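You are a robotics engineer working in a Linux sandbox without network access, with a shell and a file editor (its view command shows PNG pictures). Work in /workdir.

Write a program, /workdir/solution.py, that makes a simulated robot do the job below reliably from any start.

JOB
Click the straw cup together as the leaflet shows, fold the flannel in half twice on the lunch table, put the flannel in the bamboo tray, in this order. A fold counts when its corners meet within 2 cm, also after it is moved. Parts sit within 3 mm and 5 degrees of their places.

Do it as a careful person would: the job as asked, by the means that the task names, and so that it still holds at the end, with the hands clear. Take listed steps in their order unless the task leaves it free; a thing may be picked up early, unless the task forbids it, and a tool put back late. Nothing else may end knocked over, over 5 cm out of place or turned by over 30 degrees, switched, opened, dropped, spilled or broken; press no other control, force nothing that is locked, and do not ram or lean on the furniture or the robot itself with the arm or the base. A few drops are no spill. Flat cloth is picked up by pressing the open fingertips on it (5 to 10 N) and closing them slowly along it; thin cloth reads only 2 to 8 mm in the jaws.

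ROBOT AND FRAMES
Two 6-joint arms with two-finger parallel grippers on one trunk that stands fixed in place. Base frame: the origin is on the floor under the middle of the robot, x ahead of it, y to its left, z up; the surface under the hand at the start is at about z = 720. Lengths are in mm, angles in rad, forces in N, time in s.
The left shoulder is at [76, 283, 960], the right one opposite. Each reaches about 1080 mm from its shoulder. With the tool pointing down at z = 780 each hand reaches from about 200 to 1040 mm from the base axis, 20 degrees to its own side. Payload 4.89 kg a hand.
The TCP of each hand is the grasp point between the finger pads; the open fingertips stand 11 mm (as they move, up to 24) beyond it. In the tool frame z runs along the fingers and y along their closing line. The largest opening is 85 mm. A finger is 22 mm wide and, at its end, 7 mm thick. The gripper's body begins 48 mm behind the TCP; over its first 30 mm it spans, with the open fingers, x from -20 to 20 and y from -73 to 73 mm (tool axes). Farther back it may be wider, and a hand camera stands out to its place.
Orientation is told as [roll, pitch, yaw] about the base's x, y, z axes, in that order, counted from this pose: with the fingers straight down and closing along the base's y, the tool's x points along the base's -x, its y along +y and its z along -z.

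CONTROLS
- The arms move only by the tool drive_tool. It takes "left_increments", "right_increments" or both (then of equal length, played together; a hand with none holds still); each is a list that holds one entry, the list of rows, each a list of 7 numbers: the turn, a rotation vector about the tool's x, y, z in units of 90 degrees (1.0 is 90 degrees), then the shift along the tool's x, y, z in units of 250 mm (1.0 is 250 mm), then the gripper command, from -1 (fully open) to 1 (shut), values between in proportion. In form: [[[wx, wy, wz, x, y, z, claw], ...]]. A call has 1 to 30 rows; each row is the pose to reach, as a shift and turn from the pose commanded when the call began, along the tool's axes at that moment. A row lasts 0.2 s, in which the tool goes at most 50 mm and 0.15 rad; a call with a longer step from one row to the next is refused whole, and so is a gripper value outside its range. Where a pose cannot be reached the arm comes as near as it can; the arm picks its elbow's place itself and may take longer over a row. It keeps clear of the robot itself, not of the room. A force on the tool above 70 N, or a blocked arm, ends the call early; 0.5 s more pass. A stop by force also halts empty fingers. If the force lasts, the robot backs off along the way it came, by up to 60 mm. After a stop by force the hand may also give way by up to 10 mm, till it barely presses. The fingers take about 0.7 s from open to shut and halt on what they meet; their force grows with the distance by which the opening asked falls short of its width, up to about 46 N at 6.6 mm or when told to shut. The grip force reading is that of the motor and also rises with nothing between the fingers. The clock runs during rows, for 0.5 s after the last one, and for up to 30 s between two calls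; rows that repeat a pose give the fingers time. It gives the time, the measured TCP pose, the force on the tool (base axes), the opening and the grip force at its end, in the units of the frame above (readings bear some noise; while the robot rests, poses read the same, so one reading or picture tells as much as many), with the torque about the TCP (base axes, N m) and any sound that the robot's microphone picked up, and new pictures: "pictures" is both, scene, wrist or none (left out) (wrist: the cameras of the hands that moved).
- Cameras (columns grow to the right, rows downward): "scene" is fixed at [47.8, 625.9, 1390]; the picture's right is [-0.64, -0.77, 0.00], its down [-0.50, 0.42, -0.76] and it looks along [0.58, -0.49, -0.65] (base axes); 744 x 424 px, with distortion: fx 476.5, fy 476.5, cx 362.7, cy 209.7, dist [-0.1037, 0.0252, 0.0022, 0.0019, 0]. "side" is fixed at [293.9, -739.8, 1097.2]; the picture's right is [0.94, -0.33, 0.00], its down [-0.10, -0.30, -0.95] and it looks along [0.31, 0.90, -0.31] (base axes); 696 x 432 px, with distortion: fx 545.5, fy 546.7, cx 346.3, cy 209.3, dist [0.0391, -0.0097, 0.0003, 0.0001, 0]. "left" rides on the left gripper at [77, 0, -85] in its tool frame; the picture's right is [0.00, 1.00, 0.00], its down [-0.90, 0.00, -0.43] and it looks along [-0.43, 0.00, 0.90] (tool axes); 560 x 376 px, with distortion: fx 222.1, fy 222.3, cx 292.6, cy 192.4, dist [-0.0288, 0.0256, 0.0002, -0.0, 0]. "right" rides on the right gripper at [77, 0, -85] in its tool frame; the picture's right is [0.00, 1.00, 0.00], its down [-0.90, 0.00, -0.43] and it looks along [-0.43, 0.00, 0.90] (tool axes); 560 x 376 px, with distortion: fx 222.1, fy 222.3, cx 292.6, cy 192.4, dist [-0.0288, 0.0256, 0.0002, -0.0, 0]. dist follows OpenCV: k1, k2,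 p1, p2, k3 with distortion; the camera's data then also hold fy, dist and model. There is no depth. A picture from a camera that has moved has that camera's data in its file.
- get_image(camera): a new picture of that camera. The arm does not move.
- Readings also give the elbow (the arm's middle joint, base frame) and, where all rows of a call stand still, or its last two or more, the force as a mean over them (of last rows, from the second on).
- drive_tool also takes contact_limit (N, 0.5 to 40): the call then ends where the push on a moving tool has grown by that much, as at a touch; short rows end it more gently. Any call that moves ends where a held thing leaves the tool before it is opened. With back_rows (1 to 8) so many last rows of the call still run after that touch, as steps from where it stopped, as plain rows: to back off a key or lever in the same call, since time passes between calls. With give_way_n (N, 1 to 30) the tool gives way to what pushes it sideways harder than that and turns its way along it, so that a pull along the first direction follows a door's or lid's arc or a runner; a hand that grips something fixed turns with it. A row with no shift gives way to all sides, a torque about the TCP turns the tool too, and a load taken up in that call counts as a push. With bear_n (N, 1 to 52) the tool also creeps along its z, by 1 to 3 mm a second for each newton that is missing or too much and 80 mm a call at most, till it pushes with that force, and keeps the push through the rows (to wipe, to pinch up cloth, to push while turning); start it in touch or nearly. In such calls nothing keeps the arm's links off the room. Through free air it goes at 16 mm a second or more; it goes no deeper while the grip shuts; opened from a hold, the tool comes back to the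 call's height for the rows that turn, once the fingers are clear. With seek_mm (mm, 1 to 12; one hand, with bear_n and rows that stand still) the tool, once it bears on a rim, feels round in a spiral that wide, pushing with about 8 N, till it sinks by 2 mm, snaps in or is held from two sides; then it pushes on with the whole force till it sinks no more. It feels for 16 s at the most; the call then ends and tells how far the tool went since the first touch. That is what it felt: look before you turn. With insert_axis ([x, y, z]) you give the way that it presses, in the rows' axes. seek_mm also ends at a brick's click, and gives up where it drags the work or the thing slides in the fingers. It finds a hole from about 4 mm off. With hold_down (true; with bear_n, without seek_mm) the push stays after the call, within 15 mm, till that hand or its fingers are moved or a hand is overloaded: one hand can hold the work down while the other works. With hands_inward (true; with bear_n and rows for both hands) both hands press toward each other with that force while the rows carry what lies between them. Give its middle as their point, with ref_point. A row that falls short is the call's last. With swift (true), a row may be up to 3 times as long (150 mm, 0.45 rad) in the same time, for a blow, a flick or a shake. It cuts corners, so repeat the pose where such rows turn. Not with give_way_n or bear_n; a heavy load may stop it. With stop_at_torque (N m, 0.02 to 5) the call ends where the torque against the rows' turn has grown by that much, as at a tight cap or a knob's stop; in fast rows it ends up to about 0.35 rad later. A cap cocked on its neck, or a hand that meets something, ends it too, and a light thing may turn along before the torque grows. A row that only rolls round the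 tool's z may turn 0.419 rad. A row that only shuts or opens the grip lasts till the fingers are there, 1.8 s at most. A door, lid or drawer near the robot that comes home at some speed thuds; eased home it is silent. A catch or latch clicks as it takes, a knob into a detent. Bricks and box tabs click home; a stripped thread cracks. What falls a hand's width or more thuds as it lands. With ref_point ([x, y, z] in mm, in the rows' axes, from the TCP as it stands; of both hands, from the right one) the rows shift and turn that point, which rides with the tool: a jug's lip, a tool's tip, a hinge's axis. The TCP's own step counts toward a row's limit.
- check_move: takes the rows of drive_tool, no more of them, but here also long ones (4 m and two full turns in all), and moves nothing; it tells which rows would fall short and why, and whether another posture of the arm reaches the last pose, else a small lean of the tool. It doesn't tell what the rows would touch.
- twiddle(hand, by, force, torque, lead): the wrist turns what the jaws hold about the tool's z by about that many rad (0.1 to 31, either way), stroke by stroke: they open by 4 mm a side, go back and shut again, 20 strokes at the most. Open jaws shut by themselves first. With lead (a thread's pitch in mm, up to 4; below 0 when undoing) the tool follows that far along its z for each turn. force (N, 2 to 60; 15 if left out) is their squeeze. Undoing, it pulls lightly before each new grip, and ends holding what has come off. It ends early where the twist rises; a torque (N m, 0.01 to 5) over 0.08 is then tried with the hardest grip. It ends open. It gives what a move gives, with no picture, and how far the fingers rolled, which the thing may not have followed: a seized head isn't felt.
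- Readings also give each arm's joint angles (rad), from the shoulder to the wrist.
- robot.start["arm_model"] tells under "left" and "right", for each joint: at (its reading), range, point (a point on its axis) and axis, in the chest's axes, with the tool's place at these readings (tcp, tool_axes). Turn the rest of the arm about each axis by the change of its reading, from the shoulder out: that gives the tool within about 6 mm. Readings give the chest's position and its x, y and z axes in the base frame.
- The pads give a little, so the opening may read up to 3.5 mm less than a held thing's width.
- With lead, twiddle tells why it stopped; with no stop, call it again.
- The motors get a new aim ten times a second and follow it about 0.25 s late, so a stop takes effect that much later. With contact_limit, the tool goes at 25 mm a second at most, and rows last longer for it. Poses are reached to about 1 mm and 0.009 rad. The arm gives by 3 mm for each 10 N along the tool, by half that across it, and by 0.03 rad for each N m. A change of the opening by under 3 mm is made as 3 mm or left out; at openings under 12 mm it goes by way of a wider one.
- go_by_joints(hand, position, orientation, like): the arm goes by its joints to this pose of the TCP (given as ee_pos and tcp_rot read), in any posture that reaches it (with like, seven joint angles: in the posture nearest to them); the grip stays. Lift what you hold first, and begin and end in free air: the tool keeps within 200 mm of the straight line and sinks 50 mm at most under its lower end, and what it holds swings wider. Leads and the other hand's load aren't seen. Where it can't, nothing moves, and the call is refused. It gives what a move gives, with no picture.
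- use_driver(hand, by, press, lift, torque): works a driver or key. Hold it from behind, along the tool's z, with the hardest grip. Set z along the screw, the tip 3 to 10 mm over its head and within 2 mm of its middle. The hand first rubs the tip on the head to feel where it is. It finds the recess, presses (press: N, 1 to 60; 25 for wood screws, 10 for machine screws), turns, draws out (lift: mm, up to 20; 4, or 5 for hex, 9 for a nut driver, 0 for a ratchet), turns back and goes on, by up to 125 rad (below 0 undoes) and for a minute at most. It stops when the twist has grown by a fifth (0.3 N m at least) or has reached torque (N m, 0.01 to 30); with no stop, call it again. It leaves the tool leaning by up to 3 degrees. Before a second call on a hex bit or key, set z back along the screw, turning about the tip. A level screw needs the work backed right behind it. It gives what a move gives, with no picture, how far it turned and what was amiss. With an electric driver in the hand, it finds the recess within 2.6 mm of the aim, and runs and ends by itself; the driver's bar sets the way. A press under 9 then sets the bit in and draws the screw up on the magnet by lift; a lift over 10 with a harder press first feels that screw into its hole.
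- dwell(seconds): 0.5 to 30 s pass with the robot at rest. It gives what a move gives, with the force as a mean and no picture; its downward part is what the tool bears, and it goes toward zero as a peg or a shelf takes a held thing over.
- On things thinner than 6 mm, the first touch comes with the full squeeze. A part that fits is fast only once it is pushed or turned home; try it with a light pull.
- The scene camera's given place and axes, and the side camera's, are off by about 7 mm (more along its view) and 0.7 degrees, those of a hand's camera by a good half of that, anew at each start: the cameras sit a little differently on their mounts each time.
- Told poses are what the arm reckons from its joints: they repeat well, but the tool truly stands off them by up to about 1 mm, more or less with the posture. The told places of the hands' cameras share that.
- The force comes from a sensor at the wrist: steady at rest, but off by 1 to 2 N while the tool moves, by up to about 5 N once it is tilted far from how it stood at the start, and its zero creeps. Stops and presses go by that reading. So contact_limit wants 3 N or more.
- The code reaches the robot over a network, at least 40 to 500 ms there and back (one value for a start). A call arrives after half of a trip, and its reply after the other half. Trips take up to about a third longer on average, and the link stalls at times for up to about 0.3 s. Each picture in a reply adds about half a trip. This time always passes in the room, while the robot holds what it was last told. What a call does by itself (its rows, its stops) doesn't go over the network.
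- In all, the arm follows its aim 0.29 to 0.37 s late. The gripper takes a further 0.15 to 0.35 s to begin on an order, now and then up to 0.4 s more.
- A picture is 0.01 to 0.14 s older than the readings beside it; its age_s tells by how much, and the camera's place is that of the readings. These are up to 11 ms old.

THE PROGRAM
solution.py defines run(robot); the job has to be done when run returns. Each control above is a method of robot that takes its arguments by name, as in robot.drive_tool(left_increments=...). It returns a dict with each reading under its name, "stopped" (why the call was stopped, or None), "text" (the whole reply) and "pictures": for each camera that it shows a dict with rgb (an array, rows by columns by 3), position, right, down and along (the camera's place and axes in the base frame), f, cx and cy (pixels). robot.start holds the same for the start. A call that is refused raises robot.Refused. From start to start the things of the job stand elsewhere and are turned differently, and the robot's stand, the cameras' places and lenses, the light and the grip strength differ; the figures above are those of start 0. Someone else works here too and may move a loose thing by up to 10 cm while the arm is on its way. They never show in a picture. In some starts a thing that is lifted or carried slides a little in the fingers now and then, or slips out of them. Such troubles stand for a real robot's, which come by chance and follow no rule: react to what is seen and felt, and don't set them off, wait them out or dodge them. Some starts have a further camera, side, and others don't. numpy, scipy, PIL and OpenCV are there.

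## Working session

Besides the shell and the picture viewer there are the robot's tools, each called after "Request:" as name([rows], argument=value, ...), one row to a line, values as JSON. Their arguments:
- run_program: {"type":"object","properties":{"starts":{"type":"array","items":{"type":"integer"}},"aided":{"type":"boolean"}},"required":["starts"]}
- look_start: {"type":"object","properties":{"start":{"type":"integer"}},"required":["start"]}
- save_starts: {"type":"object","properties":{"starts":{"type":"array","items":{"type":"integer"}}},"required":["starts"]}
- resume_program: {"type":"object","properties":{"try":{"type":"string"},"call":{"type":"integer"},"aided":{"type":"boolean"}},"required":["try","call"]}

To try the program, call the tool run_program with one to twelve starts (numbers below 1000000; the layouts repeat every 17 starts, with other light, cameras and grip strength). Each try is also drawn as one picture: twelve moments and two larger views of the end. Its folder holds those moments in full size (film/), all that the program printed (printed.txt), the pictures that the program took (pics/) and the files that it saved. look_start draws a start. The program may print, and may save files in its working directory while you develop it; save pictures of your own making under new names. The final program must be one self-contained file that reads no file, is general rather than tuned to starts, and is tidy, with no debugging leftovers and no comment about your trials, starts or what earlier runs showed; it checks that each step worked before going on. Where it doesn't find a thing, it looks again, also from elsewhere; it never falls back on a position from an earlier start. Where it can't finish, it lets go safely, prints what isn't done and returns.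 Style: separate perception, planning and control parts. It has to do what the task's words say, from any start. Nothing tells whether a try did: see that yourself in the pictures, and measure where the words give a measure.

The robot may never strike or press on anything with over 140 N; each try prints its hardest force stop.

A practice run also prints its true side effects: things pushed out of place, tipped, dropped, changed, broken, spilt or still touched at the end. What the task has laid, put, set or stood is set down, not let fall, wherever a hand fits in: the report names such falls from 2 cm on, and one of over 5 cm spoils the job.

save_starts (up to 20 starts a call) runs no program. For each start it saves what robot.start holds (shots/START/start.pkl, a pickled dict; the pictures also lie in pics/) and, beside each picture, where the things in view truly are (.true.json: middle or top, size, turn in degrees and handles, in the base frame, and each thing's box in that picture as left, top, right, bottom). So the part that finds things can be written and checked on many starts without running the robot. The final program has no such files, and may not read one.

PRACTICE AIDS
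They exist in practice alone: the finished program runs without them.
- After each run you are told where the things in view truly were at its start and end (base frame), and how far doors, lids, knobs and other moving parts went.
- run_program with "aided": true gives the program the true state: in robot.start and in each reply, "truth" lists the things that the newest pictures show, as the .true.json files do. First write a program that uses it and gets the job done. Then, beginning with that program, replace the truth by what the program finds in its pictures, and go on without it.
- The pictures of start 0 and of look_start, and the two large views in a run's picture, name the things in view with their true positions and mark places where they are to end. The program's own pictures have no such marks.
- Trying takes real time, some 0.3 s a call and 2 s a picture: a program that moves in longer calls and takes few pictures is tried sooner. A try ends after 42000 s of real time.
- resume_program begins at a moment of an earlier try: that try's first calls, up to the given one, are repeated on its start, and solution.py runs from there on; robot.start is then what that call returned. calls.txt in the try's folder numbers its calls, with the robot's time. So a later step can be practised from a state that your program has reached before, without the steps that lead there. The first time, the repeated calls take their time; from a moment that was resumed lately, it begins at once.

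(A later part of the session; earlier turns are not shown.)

```bash
cd /workdir; ls; ls runs | tail -30; grep -E 'MOVED|SIDES|TRY|HANG|FOLD|BEFORE|CARRY|TRAY|   at' runs/010_start*/log.txt | cut -c1-260
```

```text
pics
runs
shots
solution.py
start0
tmp
008_start4
008_start5
008_start6
008_start7
008_start8
008_start9
009_start0
009_start10
009_start11
009_start13
009_start2
009_start3
009_start4
009_start5
009_start6
009_start7
009_start8
009_start9
010_start0
010_start10
010_start11
010_start13
010_start2
010_start3
010_start4
010_start5
010_start6
010_start7
010_start8
010_start9
runs/010_start0/log.txt:SIDES [285. 291. 271. 284.] 742.0 570
runs/010_start0/log.txt:TRY1 [ 38.  45. -18. -39.] [6.9, 6.3] [724.6 723.9]
runs/010_start0/log.txt:HANG [762. 765. 763. 765.]
runs/010_start0/log.txt:FOLD1 45 36 [(15, -2), (13, -18)] 752.0 0.53 884
runs/010_start0/log.txt:TRY2 True 22 [-47.  35.  42. -50.] [8.1, 9.9] [727.3 728.9]
runs/010_start0/log.txt:HANG [758. 770. 767. 765.]
runs/010_start0/log.txt:FOLD2 goff 22 th 80 e [0.0, 13.0, 11.0, 30.0] g [0.0, -5.0, 15.0, 20.0] max 36 755.0 0.29 1245
runs/010_start0/log.txt:BEFORE e [0.0, -13.0, 3.0, -6.0] g [0.0, -6.0, -18.0, -35.0] max 36 755.0 0.29 1245
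runs/010_start0/log.txt:CARRY 35 84 0 10.8 [np.float64(729.7562757673561)]
runs/010_start0/log.txt:TRAY   e [0.0, -10.0, 14.0, -163.0] g [0.0, 9.0, 1.0, -64.0] max 189 771.0 0.31 1468
runs/010_start0/log.txt:   at [-11. -12.] [0. 0.]
runs/010_start10/log.txt:SIDES [286. 291. 281. 286.] 735.0 571
runs/010_start10/log.txt:TRY1 [ 39.  39. -38. -39.] [7.2, 7.2] [724.7 724.9]
runs/010_start10/log.txt:HANG [763. 762. 764. 764.]
runs/010_start10/log.txt:FOLD1 70 36 [(8, -13), (6, -10)] 753.0 0.51 855
runs/010_start10/log.txt:TRY2 False 36 [-32.  45.  48. -41.] [9.6] [728.4]
runs/010_start10/log.txt:HANG [733. 762. 775. 758.]
runs/010_start10/log.txt:FOLD2 goff 36 th 80 e [0.0, 32.0, 49.0, 35.0] g [0.0, -11.0, 11.0, -1.0] max 50 764.0 0.29 1071
runs/010_start10/log.txt:BEFORE e [0.0, -25.0, -16.0, -18.0] g [0.0, -22.0, -47.0, -29.0] max 50 764.0 0.29 1071
runs/010_start10/log.txt:CARRY 35 84 0 11.6 [np.float64(727.9562757673561)]
runs/010_start10/log.txt:TRAY   e [0.0, -24.0, -13.0, -15.0] g [0.0, -9.0, -27.0, -14.0] max 30 771.0 0.26 1336
runs/010_start10/log.txt:   at [ 9. -1.] [0. 0.]
runs/010_start11/log.txt:SIDES [291. 294. 281. 284.] 731.0 514
runs/010_start11/log.txt:TRY1 [ 40.  40. -37. -41.] [7.6, 7.6] [724.9 724.4]
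runs/010_start11/log.txt:HANG [764. 762. 764. 765.]
runs/010_start11/log.txt:FOLD1 70 36 [(7, -13), (6, -8)] 749.0 0.5 805
runs/010_start11/log.txt:TRY2 True 22 [-39.  45.  50. -44.] [8.8, 4.8] [730.7 738.6]
runs/010_start11/log.txt:HANG [746. 763. 768. 770.]
runs/010_start11/log.txt:FOLD2 goff 22 th 80 e [0.0, 20.0, 30.0, 32.0] g [0.0, -18.0, -1.0, -11.0] max 34 759.0 0.27 1178
runs/010_start11/log.txt:BEFORE e [0.0, -26.0, -18.0, -27.0] g [0.0, -6.0, -24.0, -20.0] max 34 759.0 0.27 1178
runs/010_start11/log.txt:CARRY 35 84 1 14.0 [np.float64(731.9562757673561)]
runs/010_start11/log.txt:TRAY   e [0.0, -26.0, -19.0, -29.0] g [0.0, 3.0, -12.0, 5.0] max 30 767.0 0.24 1400
runs/010_start11/log.txt:   at [10. 22.] [0. 0.]
runs/010_start13/log.txt:SIDES [286. 291. 282. 285.] 733.0 525
runs/010_start13/log.txt:TRY1 [ 40.  41. -36. -39.] [7.5, 8.1] [723.8 724.5]
runs/010_start13/log.txt:HANG [764. 763. 764. 767.]
runs/010_start13/log.txt:FOLD1 70 36 [(7, -10), (6, -10)] 752.0 0.51 807
runs/010_start13/log.txt:TRY2 False 55 [-34.  46.  48. -37.] [9.3] [727.4]
runs/010_start13/log.txt:HANG [745. 771. 783. 769.]
runs/010_start13/log.txt:FOLD2 goff 55 th 80 e [0.0, 28.0, 45.0, 47.0] g [0.0, -11.0, 10.0, -1.0] max 47 764.0 0.28 1025
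runs/010_start13/log.txt:BEFORE e [0.0, -24.0, -17.0, -27.0] g [0.0, -17.0, -43.0, -38.0] max 47 764.0 0.28 1025
runs/010_start13/log.txt:CARRY 26 70 1 10.5 [np.float64(727.5715117516053)]
runs/010_start13/log.txt:TRAY   e [0.0, -23.0, -17.0, -28.0] g [0.0, 1.0, -17.0, -20.0] max 34 778.0 0.25 1243
runs/010_start13/log.txt:   at [11. 27.] [0. 0.]
runs/010_start2/log.txt:SIDES [289. 292. 284. 283.] 730.0 527
runs/010_start2/log.txt:TRY1 [ 40.  40. -39. -43.] [7.7, 7.1] [724.3 724.4]
runs/010_start2/log.txt:HANG [762. 763. 764. 766.]
runs/010_start2/log.txt:FOLD1 45 36 [(6, -11), (15, -8)] 752.0 0.51 823
runs/010_start2/log.txt:TRY2 False 36 [-41.  47.  51. -46.] [9.5] [728.1]
runs/010_start2/log.txt:HANG [740. 764. 778. 765.]
runs/010_start2/log.txt:FOLD2 goff 36 th 80 e [0.0, 21.0, 35.0, 38.0] g [0.0, -17.0, 11.0, -3.0] max 38 765.0 0.27 1040
runs/010_start2/log.txt:BEFORE e [0.0, -27.0, -15.0, -28.0] g [0.0, -4.0, -33.0, -27.0] max 38 765.0 0.27 1040
runs/010_start2/log.txt:CARRY 35 84 1 0.0 [np.float64(873.0562757673562)]
runs/010_start2/log.txt:TRAY   e [0.0, -18.0, 9.0, -5.0] g [0.0, -20.0, -35.0, -38.0] max 38 765.0 0.27 1099
runs/010_start2/log.txt:   at [-243.  167.] [0. 0.]
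runs/010_start3/log.txt:SIDES [286. 291. 281. 285.] 733.0 508
runs/010_start3/log.txt:TRY1 [ 39.  39. -35. -39.] [7.7, 8.0] [724.3 724.6]
runs/010_start3/log.txt:HANG [763. 763. 764. 766.]
runs/010_start3/log.txt:FOLD1 45 36 [(8, -13), (8, -9)] 747.0 0.52 784
runs/010_start3/log.txt:TRY2 True 22 [-45.  37.  38. -46.] [8.8, 12.1] [730.4 729.4]
runs/010_start3/log.txt:HANG [738. 764. 767. 767.]
runs/010_start3/log.txt:FOLD2 goff 22 th 80 e [0.0, 18.0, 26.0, 49.0] g [0.0, 6.0, 19.0, 18.0] max 52 757.0 0.28 1063
runs/010_start3/log.txt:BEFORE e [0.0, -8.0, -4.0, -21.0] g [0.0, -17.0, -32.0, -48.0] max 52 757.0 0.28 1063
runs/010_start3/log.txt:CARRY 26 70 1 9.5 [np.float64(728.1715117516053)]
runs/010_start3/log.txt:TRAY   e [0.0, -6.0, -7.0, -212.0] g [0.0, -26.0, -41.0, 44.0] max 221 786.0 0.31 1260
runs/010_start3/log.txt:   at [-14.  32.] [0. 0.]
runs/010_start4/log.txt:SIDES [286. 291. 284. 282.] 732.0 588
runs/010_start4/log.txt:TRY1 [ 39.  41. -38. -40.] [6.8, 7.6] [724.4 724.3]
runs/010_start4/log.txt:HANG [764. 762. 763. 766.]
runs/010_start4/log.txt:FOLD1 45 36 [(5, -11), (10, -7)] 748.0 0.51 883
runs/010_start4/log.txt:TRY2 False 55 [-30.  46.  47. -33.] [8.4] [727.9]
runs/010_start4/log.txt:HANG [737. 767. 781. 756.]
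runs/010_start4/log.txt:FOLD2 goff 55 th 80 e [0.0, 29.0, 50.0, 40.0] g [0.0, -6.0, 19.0, 2.0] max 54 758.0 0.29 1111
runs/010_start4/log.txt:BEFORE e [0.0, -22.0, -14.0, -22.0] g [0.0, -20.0, -52.0, -34.0] max 54 758.0 0.29 1111
runs/010_start4/log.txt:CARRY 35 84 0 10.6 [np.float64(730.2562757673561)]
runs/010_start4/log.txt:TRAY   e [0.0, -20.0, -11.0, -236.0] g [0.0, 11.0, -14.0, -46.0] max 240 772.0 0.3 1339
runs/010_start4/log.txt:   at [-12.  -4.] [0. 0.]
runs/010_start5/log.txt:SIDES [286. 290. 281. 284.] 732.0 504
runs/010_start5/log.txt:TRY1 [ 41.  39. -38. -39.] [7.1, 7.1] [725.  724.6]
runs/010_start5/log.txt:HANG [763. 763. 765. 765.]
runs/010_start5/log.txt:FOLD1 45 36 [(9, -13), (6, -10)] 746.0 0.52 767
runs/010_start5/log.txt:TRY2 True 22 [-52.  37.  38. -44.] [8.7, 9.3] [730.9 729.5]
runs/010_start5/log.txt:HANG [759. 763. 768. 767.]
runs/010_start5/log.txt:FOLD2 goff 22 th 80 e [0.0, 12.0, 14.0, 22.0] g [0.0, 9.0, 21.0, 2.0] max 25 782.0 0.26 1068
runs/010_start5/log.txt:BEFORE e [0.0, -2.0, 5.0, -14.0] g [0.0, -15.0, -25.0, -17.0] max 25 782.0 0.26 1068
runs/010_start5/log.txt:CARRY 35 84 1 16.1 [np.float64(731.1562757673561)]
runs/010_start5/log.txt:TRAY   e [0.0, -3.0, 3.0, -20.0] g [0.0, -17.0, -30.0, -4.0] max 35 774.0 0.23 1285
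runs/010_start5/log.txt:   at [12. 15.] [0. 0.]
runs/010_start6/log.txt:MOVED 0 [713.0, -18.0] [649.0, -16.0, 756.0] [713. -18. 815.]
runs/010_start6/log.txt:MOVED 1 [649.0, -16.0] [631.0, -15.0, 756.0] [649. -16. 815.]
runs/010_start6/log.txt:SIDES [290. 293. 284. 284.] 731.0 549
runs/010_start6/log.txt:TRY1 [ 41.  40. -40. -42.] [7.2, 7.6] [724.2 725.3]
runs/010_start6/log.txt:HANG [763. 762. 764. 766.]
runs/010_start6/log.txt:FOLD1 45 36 [(6, -11), (8, -8)] 745.0 0.51 821
runs/010_start6/log.txt:TRY2 False 36 [-46.  45.  47. -47.] [10.1] [727.7]
runs/010_start6/log.txt:HANG [750. 770. 782. 767.]
runs/010_start6/log.txt:FOLD2 goff 36 th 80 e [0.0, 17.0, 36.0, 31.0] g [0.0, 0.0, 13.0, -14.0] max 38 760.0 0.28 1063
runs/010_start6/log.txt:BEFORE e [0.0, -9.0, -8.0, -29.0] g [0.0, -14.0, -38.0, -19.0] max 38 760.0 0.28 1063
runs/010_start6/log.txt:CARRY 26 70 1 10.4 [np.float64(728.5715117516053)]
runs/010_start6/log.txt:TRAY   e [0.0, -11.0, -18.0, -165.0] g [0.0, -18.0, -36.0, 40.0] max 170 791.0 0.27 1264
runs/010_start6/log.txt:   at [-4. 31.] [0. 0.]
runs/010_start7/log.txt:SIDES [294. 292. 294. 282.] 729.0 609
runs/010_start7/log.txt:TRY1 [ 41.  42. -43. -42.] [7.2, 8.0] [723.9 724.3]
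runs/010_start7/log.txt:HANG [763. 762. 764. 764.]
runs/010_start7/log.txt:FOLD1 70 36 [(11, -13), (6, -8)] 748.0 0.52 961
runs/010_start7/log.txt:TRY2 True 22 [-31.  38.  47. -43.] [9.1, 8.4] [728.5 729.3]
runs/010_start7/log.txt:HANG [733. 763. 771. 770.]
runs/010_start7/log.txt:FOLD2 goff 22 th 80 e [0.0, 43.0, 47.0, 78.0] g [0.0, 2.0, 6.0, 13.0] max 80 782.0 0.22 1289
runs/010_start7/log.txt:BEFORE e [0.0, -8.0, -5.0, -5.0] g [0.0, -42.0, -47.0, -79.0] max 80 782.0 0.22 1289
runs/010_start7/log.txt:CARRY 35 84 0 14.1 [np.float64(738.8562757673561)]
runs/010_start7/log.txt:TRAY   e [0.0, 158.0, 161.0, 45.0] g [0.0, -28.0, -16.0, -60.0] max 162 781.0 0.28 1544
runs/010_start7/log.txt:   at [-4. -4.] [0. 0.]
runs/010_start8/log.txt:SIDES [287. 290. 278. 283.] 736.0 513
runs/010_start8/log.txt:TRY1 [ 39.  40. -33. -40.] [7.6, 8.0] [724.1 723.4]
runs/010_start8/log.txt:HANG [762. 765. 768. 765.]
runs/010_start8/log.txt:FOLD1 70 36 [(16, -7), (11, -16)] 748.0 0.53 795
runs/010_start8/log.txt:TRY2 False 55 [-30.  46.  50. -32.] [10.3] [727.4]
runs/010_start8/log.txt:HANG [738. 765. 777. 758.]
runs/010_start8/log.txt:FOLD2 goff 55 th 80 e [0.0, 27.0, 47.0, 34.0] g [0.0, -14.0, 19.0, 7.0] max 51 760.0 0.29 988
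runs/010_start8/log.txt:BEFORE e [0.0, -28.0, -15.0, -16.0] g [0.0, -12.0, -49.0, -31.0] max 51 760.0 0.29 988
runs/010_start8/log.txt:CARRY 35 84 1 12.5 [np.float64(728.2562757673561)]
runs/010_start8/log.txt:TRAY   e [0.0, -18.0, -5.0, -125.0] g [0.0, 6.0, -17.0, -42.0] max 132 772.0 0.24 1249
runs/010_start8/log.txt:   at [ 3. 17.] [0. 0.]
runs/010_start9/log.txt:SIDES [286. 291. 283. 283.] 733.0 550
runs/010_start9/log.txt:TRY1 [ 40.  40. -38. -40.] [7.6, 8.5] [724.3 724.6]
runs/010_start9/log.txt:HANG [764. 762. 764. 765.]
runs/010_start9/log.txt:FOLD1 70 36 [(7, -11), (7, -6)] 751.0 0.5 870
runs/010_start9/log.txt:TRY2 True 22 [-49.  43.  44. -45.] [9.7, 4.8] [729.4 739.3]
runs/010_start9/log.txt:HANG [757. 764. 768. 777.]
runs/010_start9/log.txt:FOLD2 goff 22 th 80 e [0.0, 7.0, 8.0, 26.0] g [0.0, -30.0, -15.0, 1.0] max 36 757.0 0.28 1192
runs/010_start9/log.txt:BEFORE e [0.0, -27.0, -16.0, -17.0] g [0.0, 14.0, 4.0, -20.0] max 36 757.0 0.28 1192
runs/010_start9/log.txt:CARRY 26 70 1 10.8 [np.float64(731.0715117516053)]
runs/010_start9/log.txt:TRAY   e [0.0, -17.0, -9.0, -153.0] g [0.0, 21.0, 3.0, 71.0] max 168 778.0 0.22 1452
runs/010_start9/log.txt:   at [ 7. 30.] [0. 0.]
```

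```bash
cd /workdir; cat tmp/explib.py; cat tmp/exp7.py
```

```text
import numpy as np, cv2, time
from scipy.spatial.transform import Rotation as Rot
import builtins
def print(*a,**k):
    with open('log.txt','a') as f: builtins.print(*a,file=f)
R0=np.diag([-1.,1,-1])
def rpy(r,p,y): return Rot.from_euler('xyz',[r,p,y]).as_matrix()@R0
def yawR(d,pitch=0,roll=0): return rpy(np.radians(roll),np.radians(pitch),np.radians(d))
def tip(g): return 24-57.15*(1-np.sqrt(1-(-0.103+g/114.3)**2))
STD=('time_s','ee_pos','tcp_rot','contact_force','mean force','ft_torque','finger_gap','grip_force','joint angles','elbow','joints allow','chest','stops so far','stopped')
def extra(r): return ' | '.join(l for l in r['text'].split('\n') if not any(k in l.split(':')[0] for k in STD))
class Arm:
    def __init__(s,robot,hand):
        s.robot=robot;s.hand=hand;s.r=robot.start;s.sync();s.gap=robot.start[hand+'_finger_gap'] if robot.start[hand+'_grip_force']<15 else 0
    @property
    def m(s): return np.array(s.r[s.hand+'_ee_pos'])
    @property
    def F(s): return np.array(s.r[s.hand+'_contact_force'])
    def sync(s,force=False):
        s.p=s.m;s.R=rpy(*s.r[s.hand+'_tcp_rot'])
        if force: s.p=s.p-s.R@(np.array([.15,.15,.3])*(s.R.T@s.F))
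    def count(s,p,R,step):
        return max(1,int(np.ceil(max(np.linalg.norm(p-s.p)/step,Rot.from_matrix(s.R.T@R).magnitude()/0.14))))
    def row(s,p,R,gap):
        return list(Rot.from_matrix(s.R.T@R).as_rotvec()/(np.pi/2))+list(s.R.T@(p-s.p)/250)+[float(np.clip(1-2*gap/85,-1,1))]
    def after(s,r,p,R,gap,tag,t,kw):
        s.r=r;s.p=p;s.R=R;s.gap=gap;h=s.hand
        print(tag,h[0],p.round(1).tolist(),'>',r[h+'_ee_pos'],r[h+'_tcp_rot'],'F',r[h+'_contact_force'],'g',r[h+'_finger_gap'],r[h+'_grip_force'],(r['stopped'] or '')[11:70],r['time_s'],round(time.time()-t),extra(r),flush=True)
        if r['stopped']: s.sync()
        elif 'bear_n' in kw: s.sync(True)
        elif np.linalg.norm(s.F)<2.5 and np.linalg.norm(s.m-s.p)>1.6: s.sync()
    def go(s,p=None,R=None,gap=None,**kw): return move([(s,[(p,R,gap)])],**kw)
    def path(s,ways,**kw): return move([(s,ways)],**kw)
    def z(s,z,**kw): return s.go([s.p[0],s.p[1],z],**kw)
    def fine(s,p,**kw):
        p=np.array(p,float); s.go(p,**kw)
        e=p-s.m
        if np.linalg.norm(e[:2])>0.5: s.go(s.p+e,tag='  corr')
        return s.r
def move(jobs,step=45,hold=0,n=None,tag='',ramp=False,**kw):
    cur=[(a.p,a.R,a.gap) for a,_ in jobs]; poses=[[] for _ in jobs]
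    for k in range(len(jobs[0][1])):
        nxt=[]
        for (a,w),c in zip(jobs,cur):
            p,R,g=(list(w[k])+[None,None])[:3]
            nxt.append((c[0] if p is None else np.array(p,float),c[1] if R is None else R,c[2] if g is None else g))
        N=n or max(max(1,int(np.ceil(max(np.linalg.norm(b[0]-c[0])/step,Rot.from_matrix(c[1].T@b[1]).magnitude()/0.14)))) for b,c in zip(nxt,cur))
        for P,b,c in zip(poses,nxt,cur):
            w=Rot.from_matrix(c[1].T@b[1]).as_rotvec()
            P+=[(c[0]+(b[0]-c[0])*i/N,c[1]@Rot.from_rotvec(w*i/N).as_matrix(),c[2]+(b[2]-c[2])*i/N if ramp else b[2]) for i in range(1,N+1)]
        cur=nxt
    for P in poses: P+=[P[-1]]*hold
    for i in range(0,len(poses[0]),30):
        t=time.time(); k=dict(kw)
        if i+30<len(poses[0]): k.pop('pictures',None)
        r=jobs[0][0].robot.drive_tool(**{a.hand+'_increments':[[a.row(*q) for q in P[i:i+30]]] for (a,_),P in zip(jobs,poses)},**k)
        for (a,_),P in zip(jobs,poses): a.after(r,*P[i:i+30][-1],tag,t,kw)
        if r['stopped']: break
    return r
def truth(r,name):
    for t in r.get('truth',[]):
        if name in t['name']: return t
def tp(r,*names):
    for n in names:
        t=truth(r,n)
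        if t: print('   TRUE',n,t['centre'],*( (t['own_corners'],t['lies_open'],t['top_z']) if n=='flannel' else (t['yaw'],t['tilt'],t['foot_top_z'])))

def unit(v): v=np.array(v,float); return v/np.linalg.norm(v)
def yaw_for(n,near=0):
    y=np.degrees(np.arctan2(-n[0],n[1]))
    return near+(y-near+90)%180-90

def corners(r): return np.array(truth(r,'flannel')['own_corners'])[:,:2]
def pinch(jobs,op=60,din=70,force=9,rows=4,shift=0.,lift=790,top=727,roll=0):
    """jobs: (arm, corner xy, inward dir, yaw or R)"""
    J=[]
    for a,c,n,y in jobs:
        n=np.r_[unit(n),0]; R=yawR(y) if np.isscalar(y) else y
        R=Rot.from_rotvec(np.cross([0,0,-1],n)*np.radians(roll)).as_matrix()@R
        J.append((a,np.r_[c,0]+n*(din-op/2),n,R))
    def tcp(c,R,g,z): return c+[0,0,z]-R[:,2]*tip(g)
    move([(a,[([*a.p[:2],max(a.p[2],810)],None,op),(c+[0,0,830],R),(tcp(c,R,op,top+10),)]) for a,c,n,R in J],pictures='wrist',tag='above')
    for a,c,n,R in J: a.go(tcp(c,R,op,716),step=4,contact_limit=3.5,tag='touch')
    z=[(a.m+R[:,2]*tip(op))[2]-0.3*force for a,c,n,R in J]
    gs=list(np.linspace(op,14,rows+1))[1:]+[0]
    r=move([(a,[(tcp(c,R,op,z0+.5),None,op),(tcp(c,R,op,z0),None,op)]+[(tcp(c+n*shift*(op-max(g,6))/2,R,g,z0+0.05*i),None,g) for i,g in enumerate(gs)]) for (a,c,n,R),z0 in zip(J,z)],hold=1,tag='close')
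    r=move([(a,[([*a.p[:2],lift],)]) for a,c,n,R in J],step=15,pictures='wrist',tag='lift'); tp(r,'flannel')
    print('PINCH',op,din,force,rows,shift,roll,[r[j[0].hand+'_finger_gap'] for j in J],np.round(z,1))
    return [r[j[0].hand+'_finger_gap']>1.5 for j in J],r
def release(arms,ends,op=30):
    r=move([(A,[(None,None,op),(A.p+[0,0,1],),(A.p+[0,0,2],),(A.p+[0,0,3],),(A.p+[0,0,50],),([*e,930],yawR(0,15),85)]) for A,e in zip(arms,ends)],pictures='both',tag='release'); tp(r,'flannel')
    return r

def e3(v): return np.array([v[0],v[1],0.])
def tilt(R,d,deg):
    """lean the hand toward d (fingertips point back)"""
    return Rot.from_rotvec(np.cross([0,0,1],e3(d))*np.radians(deg)).as_matrix()@R
def rel(r,tag,e,g,ref=0):
    C=corners(r); D=C-C[ref]
    print(tag,'e',(D@e).round().tolist(),'g',(D@g).round().tolist(),'max',round(max(np.linalg.norm(a-b) for a in C for b in C)),truth(r,'flannel')['top_z'],truth(r,'flannel')['lies_open'],round(time.time()-T0))
def prelude(robot,L,R,O):
    r=robot.start; cx,cy=O
    h=truth(r,'holder'); hy=(h['yaw']+90)%180-90; c=h['centre'][:2]
    for i in range(4):
        r=R.path([([*R.p[:2],max(R.p[2],860)],None,85),([*c,860],yawR(hy),85),([*c,815],)],pictures='wrist'); h=truth(r,'holder')
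        if np.linalg.norm(np.array(h['centre'][:2])-c)<2:
            r=R.z(770,pictures='wrist'); h=truth(r,'holder')
            if np.linalg.norm(np.array(h['centre'][:2])-c)<3: break
        print('MOVED',i,c,h['centre'],R.p); hy=(h['yaw']+90)%180-90; c=h['centre'][:2]
    R.go(gap=0); s=90 if hy>0 else -90
    R.path([([*c,793],),([cx-300,cy-140,793],yawR(s)),([cx-305,cy-520,793],),([cx-305,cy-520,770.5],)],step=35); R.go(gap=85)
    R.path([([cx-305,cy-520,900],),([cx-200,cy-330,930],yawR(0))])
    m=np.array(truth(robot.start,'flannel')['centre'][:2]); goal=O+[-225,-60]
    L.path([([*m,830],yawR(70),85),([*m,790],)]); L.z(730,step=4,contact_limit=4,tag='touch'); z=L.m[2]-1.5
    L.z(z); L.go([*goal,z],yawR(25),step=20,tag='slide'); r=release([L],[goal+[60,0]],85)
    L.go([cx-200,cy+250,900],yawR(0))
    f=truth(r,'flannel'); m=np.array(f['centre'][:2])
    for A,j,near in((R,2,60),(L,3,-40)):
        for i in range(3):
            n=m-corners(r)[j]; ok,r=pinch([(A,corners(r)[j],n,yaw_for(n,near))],lift=765)
            if ok[0]: break
        else: return
    ym=cy-45; xm=cx-250
    r=move([(L,[([*L.p[:2],880],),([xm,ym+112,1070],yawR(-70))]),(R,[([*R.p[:2],880],),([xm,ym-112,1070],yawR(70))])],step=35,tag='up'); tp(r,'flannel')
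    return move([(L,[([xm,ym+150,1070],)]),(R,[([xm,ym-150,1070],)])],step=3,contact_limit=3,pictures='both',tag='stretch')
def lay(L,R,O):
    cx,cy=O; yl,yr=L.p[1]-3,R.p[1]+3
    W=[(-425,1050,90,0),(-425,930,90,0),(-330,900,80,0),(-200,820,65,0),(-110,785,50,0),(-50,778,45,0),(-62,754,45,8)]
    r=move([(A,[([cx+u,y+s*d,z],yawR(s*a)) for u,z,a,d in W]) for A,y,s in((L,yl,-1),(R,yr,1))],step=28,tag='lay'); tp(r,'flannel')
    r=release([L,R],[O+[-150,85],O+[-150,-175]])
    C=corners(r); print('SIDES',np.linalg.norm(C-np.roll(C,1,0),axis=1).round(),truth(r,'flannel')['top_z'],round(time.time()-T0))
    return r
def order(C):
    near=sorted(np.argsort(C[:,0])[:2],key=lambda k:-C[k,1]); far=sorted(np.argsort(C[:,0])[2:],key=lambda k:-C[k,1]); return near,far
def fold1(r,L,R,O,mode,pre=0):
    C=corners(r); m=C.mean(0); near,far=order(C)
    if mode=='A':
        jobs=[(A,C[j],m-C[j],yaw_for(m-C[j],0)) for A,j in zip((L,R),far)]
        ok,r=pinch(jobs)
        if not all(ok): return
        C2=corners(r); f=unit(C2[near].mean(0)-C2[far].mean(0)); e=unit(C2[near[0]]-C2[near[1]]); mid=C2[near].mean(0)-f*55+e*pre
        half=np.linalg.norm(L.p-R.p)/2-1.5; ways=[]
        for (A,c,n,y),sg in zip(jobs,(1,-1)):
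            a=A.p[:2]; b=mid+sg*e*half
            ways.append((A,[([*(a+(b-a)*(1-np.cos(np.pi*s))/2),758+max(32*(1-s),90*np.sin(np.pi*s))],yawR(y-sg*90*s)) for s in np.linspace(0,1,9)[1:]]))
        r=move(ways,step=25,pictures='wrist',tag='fold'); tp(r,'flannel')
    else:
        f=unit(C[near].mean(0)-C[far].mean(0)); e=unit(C[near[0]]-C[near[1]])
        jobs=[(A,(C[a]+C[b])/2-sg*e*40-f*35,f,yaw_for(f,-90*sg)) for A,a,b,sg in zip((L,R),near,far,(1,-1))]
        ok,r=pinch(jobs,op=70,din=70)
        if not all(ok): return
        W=[(0,900),(-50,890),(-50,865),(0,825),(70,790),(120,765)]
        r=move([(A,[([*(A.p[:2]-f*d),z],) for d,z in W]) for A in(L,R)],step=25,pictures='wrist',tag='fold'); tp(r,'flannel')
    r=release([L,R],[O+[-220,85],O+[-220,-175]])
    C=corners(r); print('FOLD1',mode,pre,[(round(float((C[a]-C[b])@f)),round(float((C[a]-C[b])@e))) for a,b in zip(far,near)],truth(r,'flannel')['top_z'],round(time.time()-T0))
    return r
def draglay(L,end,d,y,th,zend,tag):
    """hang, then lay the packet down trailing behind the hand"""
    R0_=yawR(y)
    W=[(-190,905,0),(-185,870,.3),(-140,835,.6),(-70,zend+25,.9),(-20,zend+3,1),(0,zend,1)]
    ways=[]
    for s,z,k in W:
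        Rk=tilt(R0_,d,th*k); ways.append((np.r_[end+d*s,z-24]-Rk[:,2]*24,Rk))
    r=L.path(ways,step=25,pictures='both',tag=tag); tp(r,'flannel')
    op=45
    r=L.path([(None,None,op),(L.p+[0,0,1],),(L.p+[0,0,2],),(L.p+[0,0,3],),(L.p-L.R[:,2]*50+[0,0,10],),(np.r_[L.p[:2]-d*40,930],yawR(y,0),85)],pictures='both',tag='release'); tp(r,'flannel')
    return r
def fold2(r,L,R,O,th,goff=73,delta=0):
    C=corners(r); ids=sorted(range(4),key=lambda k:-C[k,1]); cl=C[ids[:2]].mean(0); cr=C[ids[2:]].mean(0); e=unit(cl-cr); g=np.array([e[1],-e[0]])
    R.go([O[0]-200,O[1]-400,960],yawR(0)); y=yaw_for(e,0)
    a=(cl+cr)/2+g*goff-e*delta
    ok,r=pinch([(L,a-e*40,e,y)],op=80,din=80,force=10,top=738)
    if not ok[0]: return
    r=L.z(905,step=25,pictures='both'); tp(r,'flannel')
    r=draglay(L,a+e*40,e,y,th,768 if th<20 else 790,'fold2')
    rel(r,f'FOLD2 th {th} goff {goff} delta {delta}',e,g)
    return r,a+e*40,e
def carry(robot,r,L,e,din,th,roll=0):
    g=np.array([e[1],-e[0]]); C=corners(r); m=np.array(truth(r,'flannel')['centre'][:2])
    T=truth(r,'bamboo') or truth(L.go(L.p+[0,150,30],pictures='both'),'bamboo'); tc=np.array(T['centre'][:2])
    y=yaw_for(e,0); spine=m+e*68
    ok,r=pinch([(L,spine,-e,y)],op=84,din=din,force=10,top=755,roll=roll)
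    r=L.z(905,step=25,pictures='both'); tp(r,'flannel')
    ds=[np.array([np.cos(t),np.sin(t)]) for t in np.radians(T['yaw']+90*np.arange(4))]; d=max(ds,key=lambda d:d@e)
    r=draglay(L,tc+d*(55 if th<20 else 75),d,yaw_for(d,0),th,775 if th<20 else 800,'tray')
    rel(r,f'TRAY din {din} th {th}',d,np.array([d[1],-d[0]])); print('   at',(np.array(truth(r,'flannel')['centre'][:2])-tc).round(),truth(r,'bamboo')['centre'],tc)
T0=time.time()
```

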